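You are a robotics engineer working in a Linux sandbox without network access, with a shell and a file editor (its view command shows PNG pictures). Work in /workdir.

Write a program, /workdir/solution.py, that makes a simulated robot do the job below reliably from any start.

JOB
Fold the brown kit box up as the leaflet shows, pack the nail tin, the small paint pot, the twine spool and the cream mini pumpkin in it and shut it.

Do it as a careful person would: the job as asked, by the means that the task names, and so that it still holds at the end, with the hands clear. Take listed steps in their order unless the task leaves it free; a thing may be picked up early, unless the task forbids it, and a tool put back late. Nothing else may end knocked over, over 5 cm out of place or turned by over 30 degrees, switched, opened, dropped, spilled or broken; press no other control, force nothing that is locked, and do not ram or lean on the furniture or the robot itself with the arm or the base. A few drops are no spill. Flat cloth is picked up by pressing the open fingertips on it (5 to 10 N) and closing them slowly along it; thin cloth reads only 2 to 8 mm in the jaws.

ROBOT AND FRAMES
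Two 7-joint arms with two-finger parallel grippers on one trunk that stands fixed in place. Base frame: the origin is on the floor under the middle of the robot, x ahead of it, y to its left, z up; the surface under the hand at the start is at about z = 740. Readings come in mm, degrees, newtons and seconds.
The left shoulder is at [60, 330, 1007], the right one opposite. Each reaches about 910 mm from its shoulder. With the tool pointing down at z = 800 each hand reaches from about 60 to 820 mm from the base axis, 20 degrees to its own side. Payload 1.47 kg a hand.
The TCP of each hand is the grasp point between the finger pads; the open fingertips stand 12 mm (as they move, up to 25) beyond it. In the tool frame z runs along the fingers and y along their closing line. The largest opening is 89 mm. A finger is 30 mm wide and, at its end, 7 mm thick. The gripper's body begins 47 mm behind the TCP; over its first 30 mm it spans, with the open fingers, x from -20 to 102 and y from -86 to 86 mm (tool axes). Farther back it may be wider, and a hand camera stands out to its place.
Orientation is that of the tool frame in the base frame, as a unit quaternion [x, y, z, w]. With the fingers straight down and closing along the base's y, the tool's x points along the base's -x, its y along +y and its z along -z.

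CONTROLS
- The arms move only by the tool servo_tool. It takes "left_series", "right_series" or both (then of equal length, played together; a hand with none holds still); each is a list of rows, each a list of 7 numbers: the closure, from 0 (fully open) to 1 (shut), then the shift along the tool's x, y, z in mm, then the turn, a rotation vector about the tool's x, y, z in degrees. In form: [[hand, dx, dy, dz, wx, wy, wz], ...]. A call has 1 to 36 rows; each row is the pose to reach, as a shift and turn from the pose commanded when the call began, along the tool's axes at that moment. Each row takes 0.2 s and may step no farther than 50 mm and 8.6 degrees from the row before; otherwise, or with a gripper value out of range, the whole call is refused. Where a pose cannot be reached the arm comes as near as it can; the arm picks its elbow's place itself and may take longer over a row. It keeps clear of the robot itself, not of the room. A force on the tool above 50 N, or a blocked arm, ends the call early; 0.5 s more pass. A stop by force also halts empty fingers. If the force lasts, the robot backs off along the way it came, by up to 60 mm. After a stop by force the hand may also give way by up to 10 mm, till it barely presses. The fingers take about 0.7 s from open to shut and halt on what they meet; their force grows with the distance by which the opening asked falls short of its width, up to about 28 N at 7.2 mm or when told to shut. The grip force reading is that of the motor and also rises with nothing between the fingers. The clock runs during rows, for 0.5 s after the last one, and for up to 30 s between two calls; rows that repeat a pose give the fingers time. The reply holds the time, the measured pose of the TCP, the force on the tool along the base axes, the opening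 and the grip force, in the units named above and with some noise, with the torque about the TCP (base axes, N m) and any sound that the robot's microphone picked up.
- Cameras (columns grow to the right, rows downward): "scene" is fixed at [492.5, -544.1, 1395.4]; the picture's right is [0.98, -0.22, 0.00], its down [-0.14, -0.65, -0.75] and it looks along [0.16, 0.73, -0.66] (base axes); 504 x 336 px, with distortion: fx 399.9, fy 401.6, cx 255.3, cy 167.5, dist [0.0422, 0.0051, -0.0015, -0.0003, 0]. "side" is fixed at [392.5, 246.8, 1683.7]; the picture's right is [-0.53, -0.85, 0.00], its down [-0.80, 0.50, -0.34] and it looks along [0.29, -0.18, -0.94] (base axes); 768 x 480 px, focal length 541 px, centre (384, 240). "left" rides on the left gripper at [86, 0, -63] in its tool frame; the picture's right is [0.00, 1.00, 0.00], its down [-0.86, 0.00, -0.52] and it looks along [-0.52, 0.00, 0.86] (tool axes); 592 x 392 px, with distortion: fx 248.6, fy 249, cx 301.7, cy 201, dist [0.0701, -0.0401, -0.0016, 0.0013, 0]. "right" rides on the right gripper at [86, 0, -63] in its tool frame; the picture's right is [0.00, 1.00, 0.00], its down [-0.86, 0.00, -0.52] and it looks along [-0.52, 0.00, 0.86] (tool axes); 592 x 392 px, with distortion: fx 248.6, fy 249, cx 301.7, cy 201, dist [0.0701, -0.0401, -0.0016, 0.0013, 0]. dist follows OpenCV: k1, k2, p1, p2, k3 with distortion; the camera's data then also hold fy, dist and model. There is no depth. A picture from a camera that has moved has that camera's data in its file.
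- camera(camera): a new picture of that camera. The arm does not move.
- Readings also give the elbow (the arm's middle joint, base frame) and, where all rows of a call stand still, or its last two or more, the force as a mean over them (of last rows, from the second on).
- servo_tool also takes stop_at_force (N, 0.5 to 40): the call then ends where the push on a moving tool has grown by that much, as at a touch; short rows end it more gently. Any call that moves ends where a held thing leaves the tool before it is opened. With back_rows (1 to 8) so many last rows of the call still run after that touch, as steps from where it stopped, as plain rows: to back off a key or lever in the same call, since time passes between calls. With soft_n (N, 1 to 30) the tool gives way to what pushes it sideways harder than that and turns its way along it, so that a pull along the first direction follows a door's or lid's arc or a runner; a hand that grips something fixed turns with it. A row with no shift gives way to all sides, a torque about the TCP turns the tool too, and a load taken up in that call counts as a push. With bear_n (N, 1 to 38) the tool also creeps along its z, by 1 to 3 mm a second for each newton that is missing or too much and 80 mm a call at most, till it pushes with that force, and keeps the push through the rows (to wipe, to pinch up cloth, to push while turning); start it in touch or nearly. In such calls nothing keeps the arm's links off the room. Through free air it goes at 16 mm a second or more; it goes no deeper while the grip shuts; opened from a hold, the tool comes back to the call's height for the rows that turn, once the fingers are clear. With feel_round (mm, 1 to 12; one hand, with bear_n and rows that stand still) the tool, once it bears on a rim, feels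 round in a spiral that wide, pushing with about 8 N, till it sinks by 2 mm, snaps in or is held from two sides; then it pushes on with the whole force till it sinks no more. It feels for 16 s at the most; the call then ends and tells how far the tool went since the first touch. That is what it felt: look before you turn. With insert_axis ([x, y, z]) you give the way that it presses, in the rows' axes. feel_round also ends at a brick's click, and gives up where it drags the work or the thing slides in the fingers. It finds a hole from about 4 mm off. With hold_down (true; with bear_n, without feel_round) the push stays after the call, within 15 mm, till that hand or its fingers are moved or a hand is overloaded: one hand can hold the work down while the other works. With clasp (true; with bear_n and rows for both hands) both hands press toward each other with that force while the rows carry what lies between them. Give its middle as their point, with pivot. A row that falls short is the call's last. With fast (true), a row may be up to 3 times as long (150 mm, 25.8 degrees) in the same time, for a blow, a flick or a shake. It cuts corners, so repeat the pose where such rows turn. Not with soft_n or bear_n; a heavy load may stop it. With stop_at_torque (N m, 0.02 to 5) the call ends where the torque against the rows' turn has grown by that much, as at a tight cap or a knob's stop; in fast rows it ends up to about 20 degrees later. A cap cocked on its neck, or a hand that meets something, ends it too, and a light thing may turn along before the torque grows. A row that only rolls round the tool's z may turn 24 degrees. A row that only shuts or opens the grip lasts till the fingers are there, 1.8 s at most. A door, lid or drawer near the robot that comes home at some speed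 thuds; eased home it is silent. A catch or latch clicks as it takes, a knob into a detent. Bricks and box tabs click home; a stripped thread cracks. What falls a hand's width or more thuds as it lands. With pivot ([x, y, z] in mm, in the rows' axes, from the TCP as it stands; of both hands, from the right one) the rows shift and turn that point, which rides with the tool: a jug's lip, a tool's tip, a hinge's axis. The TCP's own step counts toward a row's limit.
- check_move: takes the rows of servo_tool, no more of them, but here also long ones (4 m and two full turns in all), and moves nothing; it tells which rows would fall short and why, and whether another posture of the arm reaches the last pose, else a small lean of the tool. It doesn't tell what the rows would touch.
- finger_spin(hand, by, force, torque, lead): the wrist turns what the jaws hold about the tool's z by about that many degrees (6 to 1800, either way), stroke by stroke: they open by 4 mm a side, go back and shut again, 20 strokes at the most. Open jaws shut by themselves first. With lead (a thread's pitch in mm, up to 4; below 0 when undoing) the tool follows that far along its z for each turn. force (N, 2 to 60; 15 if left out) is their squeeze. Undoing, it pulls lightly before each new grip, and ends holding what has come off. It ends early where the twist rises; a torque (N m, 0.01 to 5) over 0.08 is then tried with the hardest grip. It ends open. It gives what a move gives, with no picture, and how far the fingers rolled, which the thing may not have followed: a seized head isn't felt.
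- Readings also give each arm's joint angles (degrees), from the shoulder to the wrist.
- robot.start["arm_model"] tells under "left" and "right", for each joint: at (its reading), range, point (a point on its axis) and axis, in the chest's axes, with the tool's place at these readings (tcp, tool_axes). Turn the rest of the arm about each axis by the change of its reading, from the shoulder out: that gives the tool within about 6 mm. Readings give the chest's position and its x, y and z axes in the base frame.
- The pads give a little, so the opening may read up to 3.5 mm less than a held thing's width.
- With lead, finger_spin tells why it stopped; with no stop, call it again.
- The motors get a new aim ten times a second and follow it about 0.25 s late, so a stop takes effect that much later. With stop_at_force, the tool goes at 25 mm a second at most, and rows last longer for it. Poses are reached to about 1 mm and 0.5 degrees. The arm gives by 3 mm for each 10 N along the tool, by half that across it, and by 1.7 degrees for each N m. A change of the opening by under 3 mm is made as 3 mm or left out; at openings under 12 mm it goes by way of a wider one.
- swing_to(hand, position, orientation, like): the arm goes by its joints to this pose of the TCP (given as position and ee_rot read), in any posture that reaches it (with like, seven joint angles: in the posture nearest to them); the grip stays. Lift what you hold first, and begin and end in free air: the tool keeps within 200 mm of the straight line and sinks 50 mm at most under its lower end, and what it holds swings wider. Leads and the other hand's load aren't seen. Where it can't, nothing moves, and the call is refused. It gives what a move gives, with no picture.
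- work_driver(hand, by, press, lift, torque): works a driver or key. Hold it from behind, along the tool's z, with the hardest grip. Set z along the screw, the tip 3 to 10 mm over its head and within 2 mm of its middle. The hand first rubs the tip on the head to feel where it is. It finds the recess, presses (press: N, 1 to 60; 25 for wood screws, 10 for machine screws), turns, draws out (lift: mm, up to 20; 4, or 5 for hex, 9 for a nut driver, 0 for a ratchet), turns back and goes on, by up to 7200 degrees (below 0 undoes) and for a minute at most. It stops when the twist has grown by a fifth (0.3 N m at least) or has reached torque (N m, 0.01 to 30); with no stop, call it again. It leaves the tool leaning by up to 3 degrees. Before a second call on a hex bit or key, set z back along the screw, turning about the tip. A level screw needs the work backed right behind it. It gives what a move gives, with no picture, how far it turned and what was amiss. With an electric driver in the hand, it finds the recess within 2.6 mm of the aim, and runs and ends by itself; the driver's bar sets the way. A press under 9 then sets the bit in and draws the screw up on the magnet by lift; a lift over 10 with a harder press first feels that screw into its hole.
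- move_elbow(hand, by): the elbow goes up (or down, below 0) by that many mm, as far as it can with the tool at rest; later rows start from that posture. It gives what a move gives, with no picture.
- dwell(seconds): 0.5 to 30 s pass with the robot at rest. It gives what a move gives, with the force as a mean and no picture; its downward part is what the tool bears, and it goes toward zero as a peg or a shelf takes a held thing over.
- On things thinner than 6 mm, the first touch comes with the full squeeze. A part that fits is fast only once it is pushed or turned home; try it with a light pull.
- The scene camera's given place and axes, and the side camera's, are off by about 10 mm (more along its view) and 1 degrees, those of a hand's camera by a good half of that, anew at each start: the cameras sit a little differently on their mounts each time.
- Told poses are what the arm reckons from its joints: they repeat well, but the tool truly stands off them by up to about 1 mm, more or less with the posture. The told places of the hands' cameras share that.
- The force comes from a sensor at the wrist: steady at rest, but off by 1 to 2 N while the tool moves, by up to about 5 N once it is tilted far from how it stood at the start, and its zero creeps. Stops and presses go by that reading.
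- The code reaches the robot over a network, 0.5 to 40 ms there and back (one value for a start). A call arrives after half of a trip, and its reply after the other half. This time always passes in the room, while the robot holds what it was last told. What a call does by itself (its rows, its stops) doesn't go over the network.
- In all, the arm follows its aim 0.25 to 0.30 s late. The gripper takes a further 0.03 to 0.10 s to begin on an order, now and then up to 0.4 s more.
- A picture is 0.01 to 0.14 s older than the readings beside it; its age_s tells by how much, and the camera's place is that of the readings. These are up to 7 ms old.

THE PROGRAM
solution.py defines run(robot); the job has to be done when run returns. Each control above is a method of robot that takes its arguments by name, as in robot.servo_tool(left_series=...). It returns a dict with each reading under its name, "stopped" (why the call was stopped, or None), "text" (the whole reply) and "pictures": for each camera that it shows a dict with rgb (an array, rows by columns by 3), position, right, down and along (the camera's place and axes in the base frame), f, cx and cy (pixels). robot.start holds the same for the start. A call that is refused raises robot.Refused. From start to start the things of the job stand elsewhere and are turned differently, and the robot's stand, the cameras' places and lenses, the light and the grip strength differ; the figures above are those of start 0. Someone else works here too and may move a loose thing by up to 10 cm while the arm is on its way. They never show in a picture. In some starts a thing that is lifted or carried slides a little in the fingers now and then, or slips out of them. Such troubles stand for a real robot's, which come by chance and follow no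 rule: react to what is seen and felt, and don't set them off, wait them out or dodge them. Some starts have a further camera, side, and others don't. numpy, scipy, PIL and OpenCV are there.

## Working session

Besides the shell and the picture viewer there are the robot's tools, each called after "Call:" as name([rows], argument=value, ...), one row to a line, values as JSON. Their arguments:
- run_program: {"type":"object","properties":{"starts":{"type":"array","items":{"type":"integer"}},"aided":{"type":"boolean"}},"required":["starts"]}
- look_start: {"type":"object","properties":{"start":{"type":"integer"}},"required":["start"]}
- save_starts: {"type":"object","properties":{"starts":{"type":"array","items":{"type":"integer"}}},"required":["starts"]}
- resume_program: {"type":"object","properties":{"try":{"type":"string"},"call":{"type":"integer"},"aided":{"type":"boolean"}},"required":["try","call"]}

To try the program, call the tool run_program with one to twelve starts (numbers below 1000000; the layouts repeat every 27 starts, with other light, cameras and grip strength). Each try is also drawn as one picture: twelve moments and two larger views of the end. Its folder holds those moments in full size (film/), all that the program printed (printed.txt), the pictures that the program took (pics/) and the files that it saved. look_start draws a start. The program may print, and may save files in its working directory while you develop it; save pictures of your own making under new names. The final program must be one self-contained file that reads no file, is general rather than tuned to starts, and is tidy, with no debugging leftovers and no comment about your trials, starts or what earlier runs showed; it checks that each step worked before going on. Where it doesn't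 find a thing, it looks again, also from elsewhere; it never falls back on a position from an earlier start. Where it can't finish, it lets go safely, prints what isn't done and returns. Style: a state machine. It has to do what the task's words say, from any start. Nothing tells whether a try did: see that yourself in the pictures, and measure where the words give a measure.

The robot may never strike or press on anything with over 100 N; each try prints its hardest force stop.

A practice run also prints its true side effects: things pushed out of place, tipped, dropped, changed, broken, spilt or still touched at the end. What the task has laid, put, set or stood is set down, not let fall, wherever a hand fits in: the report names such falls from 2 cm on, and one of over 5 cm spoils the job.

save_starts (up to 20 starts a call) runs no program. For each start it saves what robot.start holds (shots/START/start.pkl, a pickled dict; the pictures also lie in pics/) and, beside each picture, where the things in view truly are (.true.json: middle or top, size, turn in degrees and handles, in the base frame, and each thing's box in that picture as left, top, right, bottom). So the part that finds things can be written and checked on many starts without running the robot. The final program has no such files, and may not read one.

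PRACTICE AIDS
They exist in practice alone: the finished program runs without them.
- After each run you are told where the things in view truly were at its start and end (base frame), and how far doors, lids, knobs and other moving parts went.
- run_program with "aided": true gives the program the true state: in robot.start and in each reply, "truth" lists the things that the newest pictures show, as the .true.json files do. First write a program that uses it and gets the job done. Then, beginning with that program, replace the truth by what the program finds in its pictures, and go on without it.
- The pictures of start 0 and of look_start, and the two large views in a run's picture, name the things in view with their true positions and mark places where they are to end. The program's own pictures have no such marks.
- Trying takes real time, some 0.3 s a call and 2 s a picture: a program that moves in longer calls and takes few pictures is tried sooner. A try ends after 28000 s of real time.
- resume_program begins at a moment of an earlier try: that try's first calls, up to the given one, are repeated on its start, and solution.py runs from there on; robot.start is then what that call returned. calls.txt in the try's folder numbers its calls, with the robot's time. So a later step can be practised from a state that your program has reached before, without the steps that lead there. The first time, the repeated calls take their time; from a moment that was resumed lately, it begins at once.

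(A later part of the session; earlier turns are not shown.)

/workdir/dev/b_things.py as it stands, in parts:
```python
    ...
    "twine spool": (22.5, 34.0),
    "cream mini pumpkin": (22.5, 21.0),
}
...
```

```bash
cd /workdir; for s in 55 54 56 59 61; do echo "=== $s"; sed -n '/flap=/,$p' runs/064_start$s/log.txt | grep -v " look[0-9]\|things \|touch\|dropped on purpose\|heard: thud$\|searched" | cut -c1-170 | sed 's/small paint //;s/cream mini //;s/twine //;s/nail //' | awk 'NR<=38'; done
```

```text
=== 55
  432s #256 DROP pot wall at [637.1 -72.4] tilt 52
  448s #273 rough pot [[635.0, -83.0], [403.0, 32.0], [635.0, -68.0]] true ([636.0, -82.0, 758.0], 0, -74.0)
  456s #276 above pot [635.9 -81.8] 0.65 true ([636.0, -82.0, 758.0], 0, -74.0)
  476s #287 DROP tin box at [561.3 -51.8] tilt 70
  491s #304 rough tin [[571.0, -54.0], [470.0, 165.0], [479.0, 94.0]] true ([572.0, -53.0, 756.0], 0, 8.0)
  498s #307 above tin [572.2 -52.7] 0.78 true ([572.0, -53.0, 756.0], 0, 8.0)
  498s #307 rough pot [[636.0, -82.0], [478.0, 94.0], [473.0, 161.0]] true ([636.0, -82.0, 758.0], 0, -74.0)
  501s #310 above pot [636.2 -81.9] 0.68 true ([636.0, -82.0, 758.0], 0, -74.0)
  526s #326 packed tin right [ 3  0 49 73] off [0.3 2.6] z[743.0, 769.0] t0
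  544s #338 DROP spool wall at [637.   -4.1] tilt 70
  559s #355 rough pot [[635.0, -83.0], [480.0, 98.0], [480.0, 105.0]] true ([636.0, -82.0, 758.0], 0, -74.0)
  565s #358 above pot [635.9 -81.2] 0.71 true ([636.0, -82.0, 758.0], 0, -74.0)
  565s #358 rough spool [[623.0, -30.0], [620.0, -27.0]] true ([619.0, -34.0, 763.0], 90, -98.0)
  567s #361 above spool [621.5 -31.6] lying 85 41x38 true ([619.0, -34.0, 763.0], 90, -98.0)
  573s #367 aim pumpkin was [ 606.9 -187.8] seen None 0.91 true [537.0, -182.0, 758.0]
Trouble in pick: the pumpkin is no longer where it was
  584s #382 rough pot [[635.0, -83.0], [635.0, -69.0]] true ([636.0, -82.0, 758.0], 0, -74.0)
  590s #385 above pot [636.1 -81.3] 0.68 true ([636.0, -82.0, 758.0], 0, -74.0)
  590s #385 rough spool [[623.0, -30.0], [623.0, -36.0]] true ([619.0, -34.0, 763.0], 90, -98.0)
  593s #388 above spool [621.1 -31.8] lying 90 42x38 true ([619.0, -34.0, 763.0], 90, -98.0)
  616s #401 DROP pumpkin wall at [629.1 -32.7] tilt 75
  632s #418 rough pot [[635.0, -82.0]] true ([636.0, -82.0, 758.0], 0, -74.0)
  638s #421 above pot [635.1 -80.9] 0.73 true ([636.0, -82.0, 758.0], 0, -74.0)
  638s #421 rough spool [[624.0, -33.0], [624.0, -37.0]] true ([619.0, -38.0, 762.0], 90, -97.0)
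  640s #424 above spool [621.5 -34.9] lying 90 39x38 true ([619.0, -38.0, 762.0], 90, -97.0)
  640s #424 rough pumpkin [[758.0, -196.0]] true ([758.0, -197.0, 758.0], 0, -166.0)
  643s #427 above pumpkin [ 758.8 -196.3] 0.91 true ([758.0, -197.0, 758.0], 0, -166.0)
!! 662 place:1353 stopped in row 17 (right hand): the held thing left the tool; the commanded pose is now the measured one
Trouble in place: stopped in row 17 (right hand): the held thing left the tool; the commanded pose is now the measured one
  676s #455 rough pot [[635.0, -82.0], [636.0, -68.0], [631.0, -69.0]] true ([636.0, -82.0, 758.0], 0, -74.0)
  681s #458 above pot [635.9 -81.8] 0.64 true ([636.0, -82.0, 758.0], 0, -74.0)
  681s #458 rough spool [[623.0, -33.0], [624.0, -37.0]] true ([619.0, -38.0, 762.0], 90, -97.0)
  682s #461 above spool [621.1 -34.8] lying 90 39x38 true ([619.0, -38.0, 762.0], 90, -97.0)
  682s #461 rough pumpkin [[544.0, -33.0]] true ([546.0, -28.0, 761.0], 0, -73.0)
  685s #464 above pumpkin [546.2 -28.3] 0.93 true ([546.0, -28.0, 761.0], 0, -73.0)
  691s #470 aim pumpkin was [546.2 -28.3] seen [543.1 -31.9] 0.57 true [546.0, -28.0, 761.0]
  692s #472 aim pumpkin was [543.1 -31.9] seen [543.6 -31.3] 0.68 true [546.0, -28.0, 761.0]
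  708s #480 packed pumpkin right [47  0 45 69] off [-0.2  4. ] z[743.0, 780.0] t0
=== 54
  425s #253 DROP pumpkin box at [500.2  78.3] tilt 44
  440s #270 rough pumpkin [[489.0, 69.0], [491.0, 70.0], [490.0, 68.0]] true ([493.0, 70.0, 761.0], 0, -6.0)
  448s #273 above pumpkin [492.7  69.1] 0.89 true ([493.0, 70.0, 761.0], 0, -6.0)
  455s #279 aim pumpkin was [492.7  69.1] seen [489.1  71.5] 0.54 true [493.0, 70.0, 761.0]
  456s #281 aim pumpkin was [489.1  71.5] seen [489.1  71.5] 0.55 true [493.0, 70.0, 761.0]
  472s #289 packed pumpkin left [-31   0  45  69] off [-0.4  5. ] z[743.0, 780.0] t0
  492s #301 DROP spool box at [514.2  66.1] tilt 62
  508s #318 rough spool [[419.0, -38.0]] true ([489.0, 80.0, 766.0], 90, -116.0)
  514s #321 above spool None 0.65 true ([489.0, 80.0, 766.0], 90, -116.0)
  519s #324 above spool None 0.65 true ([489.0, 80.0, 766.0], 90, -116.0)
  538s #335 DROP pot mat at [671.7  66.1] tilt 62
  555s #352 rough pot [[676.0, 60.0], [675.0, 56.0], [677.0, 63.0]] true ([676.0, 59.0, 758.0], 0, 82.0)
  562s #355 above pot [676.2  58.7] 0.78 true ([676.0, 59.0, 758.0], 0, 82.0)
  562s #355 rough spool [[421.0, -38.0]] true ([489.0, 80.0, 766.0], 90, -116.0)
  565s #358 above spool None 0.65 true ([489.0, 80.0, 766.0], 90, -116.0)
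  570s #361 above spool None 0.65 true ([489.0, 80.0, 766.0], 90, -116.0)
!! 588 dropping:1672 heard: thud / stopped in row 9 (left hand): the held thing left the tool; the commanded pose is now the measured one
Trouble in place: stopped in row 9 (left hand): the held thing left the tool; the commanded pose is now the measured one
  597s #386 rough tin [[734.0, 218.0], [735.0, 218.0]] true ([734.0, 219.0, 753.0], 0, -92.0)
  603s #389 above tin [734.8 217.9] 0.75 true ([734.0, 219.0, 753.0], 0, -92.0)
  603s #389 rough pot [[676.0, 60.0], [676.0, 56.0], [677.0, 63.0]] true ([676.0, 59.0, 758.0], 0, 82.0)
  606s #392 above pot [676.1  58.6] 0.74 true ([676.0, 59.0, 758.0], 0, 82.0)
  606s #392 rough spool [[419.0, -39.0]] true ([489.0, 80.0, 766.0], 90, -116.0)
  609s #395 above spool None 0.65 true ([489.0, 80.0, 766.0], 90, -116.0)
  614s #398 above spool None 0.65 true ([489.0, 80.0, 766.0], 90, -116.0)
  643s #413 packed tin left [-24   0  49  73] off [-0.8 -2.1] z[743.0, 769.0] t0
  689s #446 rough pot [[676.0, 59.0], [674.0, 55.0], [676.0, 61.0]] true ([675.0, 58.0, 758.0], 0, 82.0)
  696s #449 above pot [675.4  57.6] 0.75 true ([675.0, 58.0, 758.0], 0, 82.0)
  696s #449 rough spool [[419.0, -38.0]] true ([490.0, 81.0, 765.0], 90, -116.0)
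  699s #452 above spool None 0.65 true ([490.0, 81.0, 765.0], 90, -116.0)
  704s #455 above spool None 0.65 true ([490.0, 81.0, 765.0], 90, -116.0)
  747s #486 rough pot [[676.0, 57.0], [674.0, 53.0], [677.0, 60.0]] true ([675.0, 56.0, 758.0], 0, 82.0)
  753s #489 above pot [676.1  55.7] 0.80 true ([675.0, 56.0, 758.0], 0, 82.0)
  753s #489 rough spool [[420.0, -38.0]] true ([490.0, 81.0, 765.0], 90, -116.0)
  756s #492 above spool None 0.65 true ([490.0, 81.0, 765.0], 90, -116.0)
  760s #495 above spool None 0.65 true ([490.0, 81.0, 765.0], 90, -116.0)
  806s #528 rough pot [[676.0, 56.0], [676.0, 52.0], [680.0, 56.0]] true ([676.0, 54.0, 758.0], 0, 82.0)
  812s #531 above pot [676.3  54.3] 0.78 true ([676.0, 54.0, 758.0], 0, 82.0)
=== 56
!! 433 dropping:1672 the left wrist leant on something, up to 44 N / stopped in row 14 (left hand): the arm was blocked (hand on something outside); the commanded pose is
Trouble in place: stopped in row 14 (left hand): the arm was blocked (hand on something outside); the commanded pose is now the measured one
  456s #276 rough spool [[817.0, 28.0], [817.0, 30.0], [817.0, 25.0]] true ([817.0, 28.0, 757.0], 0, 147.0)
  462s #279 above spool [817.2  28.1] 0.78 true ([817.0, 28.0, 757.0], 0, 147.0)
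  470s #287 aim spool was [816.7  28.1] seen None 0.62 true [836.0, 106.0, 757.0]
Trouble in pick: the spool is no longer where it was
  484s #302 rough spool [[835.0, 104.0], [836.0, 107.0]] true ([836.0, 106.0, 757.0], 0, 152.0)
  491s #305 above spool [836.4 105.9] 0.79 true ([836.0, 106.0, 757.0], 0, 152.0)
  517s #321 packed spool left [-31  30  45  69] off [0.4 0.9] z[743.0, 777.0] t0
  540s #334 DROP pumpkin box at [531.   45.6] tilt 59
  555s #351 rough pumpkin [[519.0, 45.0], [520.0, 28.0]] true ([519.0, 32.0, 766.0], 69, 137.0)
  563s #354 above pumpkin None 0.66 true ([519.0, 32.0, 766.0], 69, 137.0)
  565s #357 above pumpkin None 0.66 true ([519.0, 32.0, 766.0], 69, 137.0)
  587s #369 DROP pot mat at [708.4  65.9] tilt 68
  604s #386 rough pot [[718.0, 62.0], [519.0, 44.0], [720.0, 60.0]] true ([719.0, 62.0, 758.0], 0, 25.0)
  610s #389 above pot [718.5  62.7] 0.75 true ([719.0, 62.0, 758.0], 0, 25.0)
  610s #389 rough pumpkin [[519.0, 45.0]] true ([519.0, 32.0, 766.0], 69, 137.0)
  613s #392 above pumpkin None 0.66 true ([519.0, 32.0, 766.0], 69, 137.0)
!! 629 pick:1300 stopped in row 9 (left hand): the held thing left the tool; the commanded pose is now the measured one
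Trouble in pick: stopped in row 9 (left hand): the held thing left the tool; the commanded pose is now the measured one
  641s #418 rough pot [[718.0, 62.0], [519.0, 45.0], [719.0, 60.0]] true ([718.0, 62.0, 758.0], 0, 26.0)
  648s #421 above pot [717.9  62.3] 0.78 true ([718.0, 62.0, 758.0], 0, 26.0)
  648s #421 rough pumpkin [[518.0, 45.0], [653.0, -62.0]] true ([519.0, 32.0, 766.0], 69, 137.0)
  652s #424 above pumpkin None 0.66 true ([519.0, 32.0, 766.0], 69, 137.0)
  657s #427 above pumpkin None 0.66 true ([519.0, 32.0, 766.0], 69, 137.0)
  702s #458 rough pot [[719.0, 60.0], [517.0, 45.0], [720.0, 60.0]] true ([719.0, 61.0, 758.0], 0, 26.0)
  709s #461 above pot [718.7  61.4] 0.76 true ([719.0, 61.0, 758.0], 0, 26.0)
  709s #461 rough pumpkin [[516.0, 45.0], [519.0, 26.0]] true ([516.0, 31.0, 766.0], 67, 138.0)
  711s #464 above pumpkin [523.2  34.9] lying 106 45x32 true ([516.0, 31.0, 766.0], 67, 138.0)
  734s #477 packed pumpkin left [346   0  59  83] off [-2.9 -7.7] z[739.0, 793.0] t69
  760s #493 packed pot left [-37   6  40  64] off [1.4 0.9] z[743.0, 778.0] t0
  780s #505 DROP tin box at [536.4  99.7] tilt 82
  798s #522 rough tin [[546.0, 98.0], [544.0, 103.0], [544.0, 94.0]] true ([547.0, 97.0, 756.0], 0, 146.0)
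  804s #525 above tin [546.5  96.9] 0.68 true ([547.0, 97.0, 756.0], 0, 146.0)
  827s #540 packed tin right [90  0 49 73] off [-0.7 -2.5] z[743.0, 769.0] t0
The box is folded, packed and shut.
=== 59
  432s #254 DROP pumpkin wall at [627.   36.5] tilt 46
  450s #271 rough pumpkin [[838.0, 82.0], [837.0, 98.0]] true ([847.0, 96.0, 757.0], 147, -143.0)
  458s #274 above pumpkin [848.9  96.5] lying 90 44x44 true ([847.0, 96.0, 757.0], 147, -143.0)
  484s #288 packed pumpkin left [360  36  48  72] off [-0.6 -0.7] z[729.0, 791.0] t147
!! 507 dropping:1672 the right wrist leant on something, up to 50 N / stopped in row 18 (right hand): the arm was blocked (hand on something outside); the commanded pose 
Trouble in place: stopped in row 18 (right hand): the arm was blocked (hand on something outside); the commanded pose is now the measured one
  529s #320 rough pot [[773.0, -64.0], [769.0, -49.0]] true ([774.0, -64.0, 758.0], 0, 13.0)
  536s #323 above pot [774.3 -65. ] 0.73 true ([774.0, -64.0, 758.0], 0, 13.0)
  563s #340 packed pot right [ 0 20 40 64] off [0.4 1.2] z[743.0, 778.0] t0
  586s #353 DROP tin mat at [669.5  99.5] tilt 68
  602s #370 rough tin [[657.0, 107.0], [542.0, 48.0]] true ([656.0, 108.0, 753.0], 0, 128.0)
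  607s #373 above tin [656.  107.8] 0.79 true ([656.0, 108.0, 753.0], 0, 128.0)
  627s #384 DROP spool box at [497.1  28.2] tilt 57
  644s #401 rough tin [[656.0, 107.0], [548.0, 55.0]] true ([656.0, 108.0, 753.0], 0, 128.0)
  648s #404 above tin [655.8 107.5] 0.82 true ([656.0, 108.0, 753.0], 0, 128.0)
  648s #404 rough spool [] true ([504.0, 4.0, 765.0], 90, 144.0)
  652s #407 above spool None 0.60 true ([504.0, 4.0, 765.0], 90, 144.0)
  677s #423 packed tin left [-35   0  49  73] off [-0.5  0. ] z[743.0, 769.0] t0
  685s #435 rough spool [] true ([502.0, 2.0, 765.0], 90, 145.0)
  690s #438 above spool None 0.60 true ([502.0, 2.0, 765.0], 90, 145.0)
Trouble in find: the spool is not to be seen
  702s #452 rough spool [] true ([502.0, 2.0, 765.0], 90, 145.0)
  707s #455 above spool None 0.60 true ([502.0, 2.0, 765.0], 90, 145.0)
Trouble in find: the spool is not to be seen
  719s #469 rough spool [] true ([502.0, 2.0, 765.0], 90, 145.0)
  724s #472 above spool None 0.60 true ([502.0, 2.0, 765.0], 90, 145.0)
Trouble in find: the spool is not to be seen
  735s #486 rough spool [] true ([502.0, 2.0, 765.0], 90, 145.0)
  740s #489 above spool None 0.60 true ([502.0, 2.0, 765.0], 90, 145.0)
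Trouble in find: the spool is not to be seen
  751s #503 rough spool [] true ([502.0, 2.0, 765.0], 90, 145.0)
  756s #506 above spool None 0.60 true ([502.0, 2.0, 765.0], 90, 145.0)
Trouble in find: the spool is not to be seen
  768s #520 rough spool [] true ([502.0, 2.0, 765.0], 90, 145.0)
  773s #523 above spool None 0.60 true ([502.0, 2.0, 765.0], 90, 145.0)
Trouble in find: the spool is not to be seen
  785s #537 rough spool [] true ([502.0, 2.0, 765.0], 90, 145.0)
  791s #540 above spool None 0.60 true ([502.0, 2.0, 765.0], 90, 145.0)
=== 61
  432s #255 DROP tin mat at [715.  177.2] tilt 52
  448s #272 rough tin [[758.0, 172.0], [760.0, 172.0], [757.0, 171.0]] true ([759.0, 171.0, 753.0], 0, -160.0)
  456s #275 above tin [759.4 171.4] 0.75 true ([759.0, 171.0, 753.0], 0, -160.0)
  474s #287 DROP pot box at [524.8  29.1] tilt 66
  490s #304 rough tin [[758.0, 172.0], [760.0, 172.0], [757.0, 171.0]] true ([759.0, 171.0, 753.0], 0, -160.0)
  497s #307 above tin [759.5 171.5] 0.75 true ([759.0, 171.0, 753.0], 0, -160.0)
  497s #307 rough pot [[526.0, 29.0], [520.0, 41.0], [521.0, 16.0]] true ([527.0, 29.0, 761.0], 0, 89.0)
  501s #310 above pot [526.7  29.7] 0.66 true ([527.0, 29.0, 761.0], 0, 89.0)
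  525s #326 packed pot left [-48   0  40  64] off [1.8 2.3] z[743.0, 778.0] t0
  547s #338 DROP pumpkin mat at [662.9 104.2] tilt 64
  563s #355 rough tin [[758.0, 171.0], [760.0, 172.0], [757.0, 172.0]] true ([759.0, 171.0, 753.0], 0, -160.0)
  569s #358 above tin [759.3 171.8] 0.75 true ([759.0, 171.0, 753.0], 0, -160.0)
  569s #358 rough pumpkin [[681.0, 141.0], [683.0, 141.0], [681.0, 133.0]] true ([683.0, 140.0, 758.0], 0, 23.0)
  572s #361 above pumpkin [682.3 141.2] 0.88 true ([683.0, 140.0, 758.0], 0, 23.0)
  593s #372 DROP spool wall at [627.1  48.2] tilt 65
  610s #389 rough tin [[758.0, 171.0], [760.0, 172.0], [758.0, 172.0]] true ([759.0, 171.0, 753.0], 0, -160.0)
  616s #392 above tin [759.6 171.3] 0.78 true ([759.0, 171.0, 753.0], 0, -160.0)
  616s #392 rough spool [[655.0, 60.0], [657.0, 59.0], [654.0, 59.0]] true ([656.0, 61.0, 757.0], 0, 77.0)
  619s #395 above spool [654.9  62.4] 0.74 true ([656.0, 61.0, 757.0], 0, 77.0)
  619s #395 rough pumpkin [[681.0, 141.0], [682.0, 142.0], [681.0, 133.0]] true ([683.0, 140.0, 758.0], 0, 23.0)
  622s #398 above pumpkin [682.  140.9] 0.88 true ([683.0, 140.0, 758.0], 0, 23.0)
  648s #414 packed tin left [ 1  8 49 73] off [ 1.1 -1.4] z[743.0, 769.0] t0
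  655s #420 aim spool was [654.9  62.4] seen [674.1   3. ] 0.28 true [673.0, 2.0, 757.0]
Trouble in pick: the spool is no longer where it was
  668s #435 rough spool [[674.0, 2.0], [672.0, 1.0], [674.0, 3.0]] true ([673.0, 2.0, 757.0], 0, 77.0)
  673s #438 above spool [673.    3.3] 0.77 true ([673.0, 2.0, 757.0], 0, 77.0)
  673s #438 rough pumpkin [[682.0, 141.0], [683.0, 142.0], [681.0, 134.0]] true ([683.0, 140.0, 758.0], 0, 23.0)
  675s #441 above pumpkin [681.8 141.2] 0.92 true ([683.0, 140.0, 758.0], 0, 23.0)
  701s #456 packed spool right [29  2 45 69] off [-0.3  1.1] z[743.0, 777.0] t0
  732s #473 packed pumpkin left [-17   0  45  69] off [0.7 0.4] z[743.0, 780.0] t0
The box is folded, packed and shut.
```

```bash
cd /workdir; for s in 55 54 56 58 59 60 61 63; do echo "=== $s"; sed '/flap=/,$d' runs/064_start$s/log.txt | grep "Trouble\|!!\|searched" | grep -v "click\|left the tool" | cut -c1-170; done; for s in 58 60 63; do echo "== $s"; grep "Trouble\|above\|!!" runs/064_start$s/log.txt | grep -v "purpose\|heard\|inner_wall" | cut -c1-150| sed 's/small paint //;s/cream mini //;s/twine //;s/nail //'; done
```

```text
=== 55
=== 54
=== 56
=== 58
=== 59
=== 60
=== 61
=== 63
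  searched [np.float64(0.2824427480916031), np.float64(0.4262295081967213), np.float64(0.007936507936507936), np.float64(0.48267326732673266)]
== 58
  459s #272 above pumpkin [635.4  -5. ] lying 80 46x41 true ([633.0, -1.0, 757.0], 147, -16.0)
  502s #303 above spool [642.7 129.4] lying 85 44x39 true ([643.0, 130.0, 763.0], 90, -94.0)
  506s #306 above pumpkin [634.2  -4.8] lying 90 45x44 true ([633.0, -1.0, 757.0], 147, -16.0)
  550s #337 above pot [639.9  69.1] 0.72 true ([640.0, 70.0, 758.0], 0, -126.0)
  553s #340 above spool [753.  268.4] lying 47 45x40 true ([753.0, 267.0, 763.0], 90, 48.0)
  558s #343 above pumpkin [634.7  -4.3] lying 82 47x43 true ([633.0, -1.0, 757.0], 147, -16.0)
  629s #388 above tin [701.3 119.8] 0.70 true ([702.0, 121.0, 753.0], 0, -74.0)
  631s #391 above pot [640.   69.4] 0.77 true ([640.0, 70.0, 758.0], 0, -126.0)
  636s #394 above pumpkin [635.   -4.1] lying 90 46x42 true ([633.0, -1.0, 757.0], 147, -16.0)
== 60
  472s #286 above pumpkin [508.4   6.3] lying 90 44x42 true ([509.0, 6.0, 760.0], 147, -85.0)
  540s #330 above tin None 0.71 true ([654.0, 87.0, 839.0], 64, -84.0)
  542s #333 above tin [748.2  16.9] 0.74 true ([654.0, 87.0, 839.0], 64, -84.0)
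  584s #365 above tin None 0.76 true ([654.0, 87.0, 839.0], 64, -84.0)
  587s #368 above tin [747.9  17.3] 0.71 true ([654.0, 87.0, 839.0], 64, -84.0)
  589s #371 above spool None 0.62 true ([781.0, 76.0, 757.0], 0, -11.0)
  592s #374 above spool [668.6  82.5] lying 79 45x40 true ([781.0, 76.0, 757.0], 0, -11.0)
!! 639 dropping:1672 right hand out of reach, approached as far as the arm can: row 4 (row 4: the arm is stretched; short by 17.0 mm and 1.0 degrees)
Trouble in place: a pose is out of reach
  666s #425 above pot [692.8 -51.6] 0.81 true ([691.0, -51.0, 758.0], 0, 159.0)
  672s #428 above spool [668.5  82.8] lying 77 46x41 true ([668.0, 83.0, 763.0], 90, -101.0)
== 63
  459s #275 above pot [675.8 120.7] 0.76 true ([675.0, 120.0, 758.0], 0, -90.0)
  500s #307 above pot [675.3 119.8] 0.79 true ([675.0, 120.0, 758.0], 0, -90.0)
  502s #310 above spool [634.3  75.7] 0.66 true ([636.0, 78.0, 757.0], 0, 91.0)
  546s #342 above pot [675.1 119.5] 0.72 true ([676.0, 120.0, 758.0], 0, -90.0)
  548s #345 above spool [634.5  72. ] 0.63 true ([635.0, 73.0, 757.0], 0, 91.0)
  550s #348 above pumpkin [630.9 124.3] lying 90 44x30 true ([628.0, 124.0, 762.0], 90, -91.0)
  592s #380 above tin [568.2  86.5] 0.73 true ([569.0, 88.0, 756.0], 0, 97.0)
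  595s #383 above pot [675.2 119.1] 0.68 true ([676.0, 120.0, 758.0], 0, -90.0)
  597s #386 above spool [634.8  73.5] 0.62 true ([635.0, 73.0, 757.0], 0, 91.0)
  600s #389 above pumpkin [630.9 125.8] lying 90 42x30 true ([628.0, 124.0, 762.0], 90, -91.0)
Trouble in pick: the fingers came down on something
  632s #415 above tin [569.2  88. ] 0.79 true ([570.0, 89.0, 756.0], 0, 97.0)
  635s #418 above pot [675.4 119.5] 0.64 true ([676.0, 120.0, 758.0], 0, -90.0)
  638s #421 above spool [634.7  72.3] 0.61 true ([635.0, 73.0, 757.0], 0, 91.0)
  640s #424 above pumpkin [631.1 125.2] lying 90 42x30 true ([628.0, 124.0, 762.0], 90, -91.0)
Trouble in pick: the fingers came down on something
  699s #470 above pot [674.9 118.3] 0.66 true ([676.0, 120.0, 758.0], 0, -90.0)
  701s #473 above spool [634.5  72.5] 0.63 true ([635.0, 73.0, 757.0], 0, 91.0)
  703s #476 above pumpkin [631.1 124.5] lying 90 44x30 true ([628.0, 124.0, 762.0], 90, -91.0)
Trouble in pick: the fingers came down on something
  734s #502 above pot [676.1 118.9] 0.67 true ([676.0, 120.0, 758.0], 0, -90.0)
  737s #505 above spool [634.6  72. ] 0.61 true ([635.0, 73.0, 757.0], 0, 91.0)
  739s #508 above pumpkin [630.8 124.9] lying 90 42x32 true ([628.0, 124.0, 762.0], 90, -91.0)
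Trouble in choose: the fingers can't get at the spool and the pumpkin
  784s #543 above spool [633.6  70.7] 0.62 true ([635.0, 73.0, 757.0], 0, 91.0)
  787s #546 above pumpkin [631.1 123.7] lying 90 44x32 true ([628.0, 124.0, 762.0], 90, -91.0)
```

```bash
cd /workdir; ls; ls dev; wc -l dev/*.py; cat dev/final.sh; cat dev/mk.sh
```

```text
dev
dev_062
pics
runs
shots
solution.py
start0
a_base.py
b_eyes.py
b_things.py
c_job.py
drop.py
ds.py
ed.py
fall.py
final.sh
kin.py
lg.sh
lib0.py
mk.sh
off.py
old_c_job.txt
old_c_job2.txt
state.py
tools.py
v.py
z_dev.py
   248 dev/a_base.py
   292 dev/b_eyes.py
    96 dev/b_things.py
   900 dev/c_job.py
    24 dev/drop.py
     6 dev/ds.py
     9 dev/ed.py
     8 dev/fall.py
    23 dev/kin.py
   113 dev/lib0.py
    23 dev/off.py
     8 dev/state.py
    19 dev/tools.py
     8 dev/v.py
   118 dev/z_dev.py
  1895 total
#!/bin/bash
cd /workdir; cat dev/a_base.py dev/b_eyes.py dev/b_things.py dev/c_job.py | grep -v '#dev$' > ${1:-solution.py}; python3 -m py_compile ${1:-solution.py}
#!/bin/bash
# usage: dev/mk.sh < test run
cd /workdir; cat dev/a_base.py $(ls dev/b_*.py 2>/dev/null) dev/c_job.py dev/z_dev.py > solution.py; cat >> solution.py; python3 -c "import ast;ast.parse(open('/workdir/solution.py').read())"
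```

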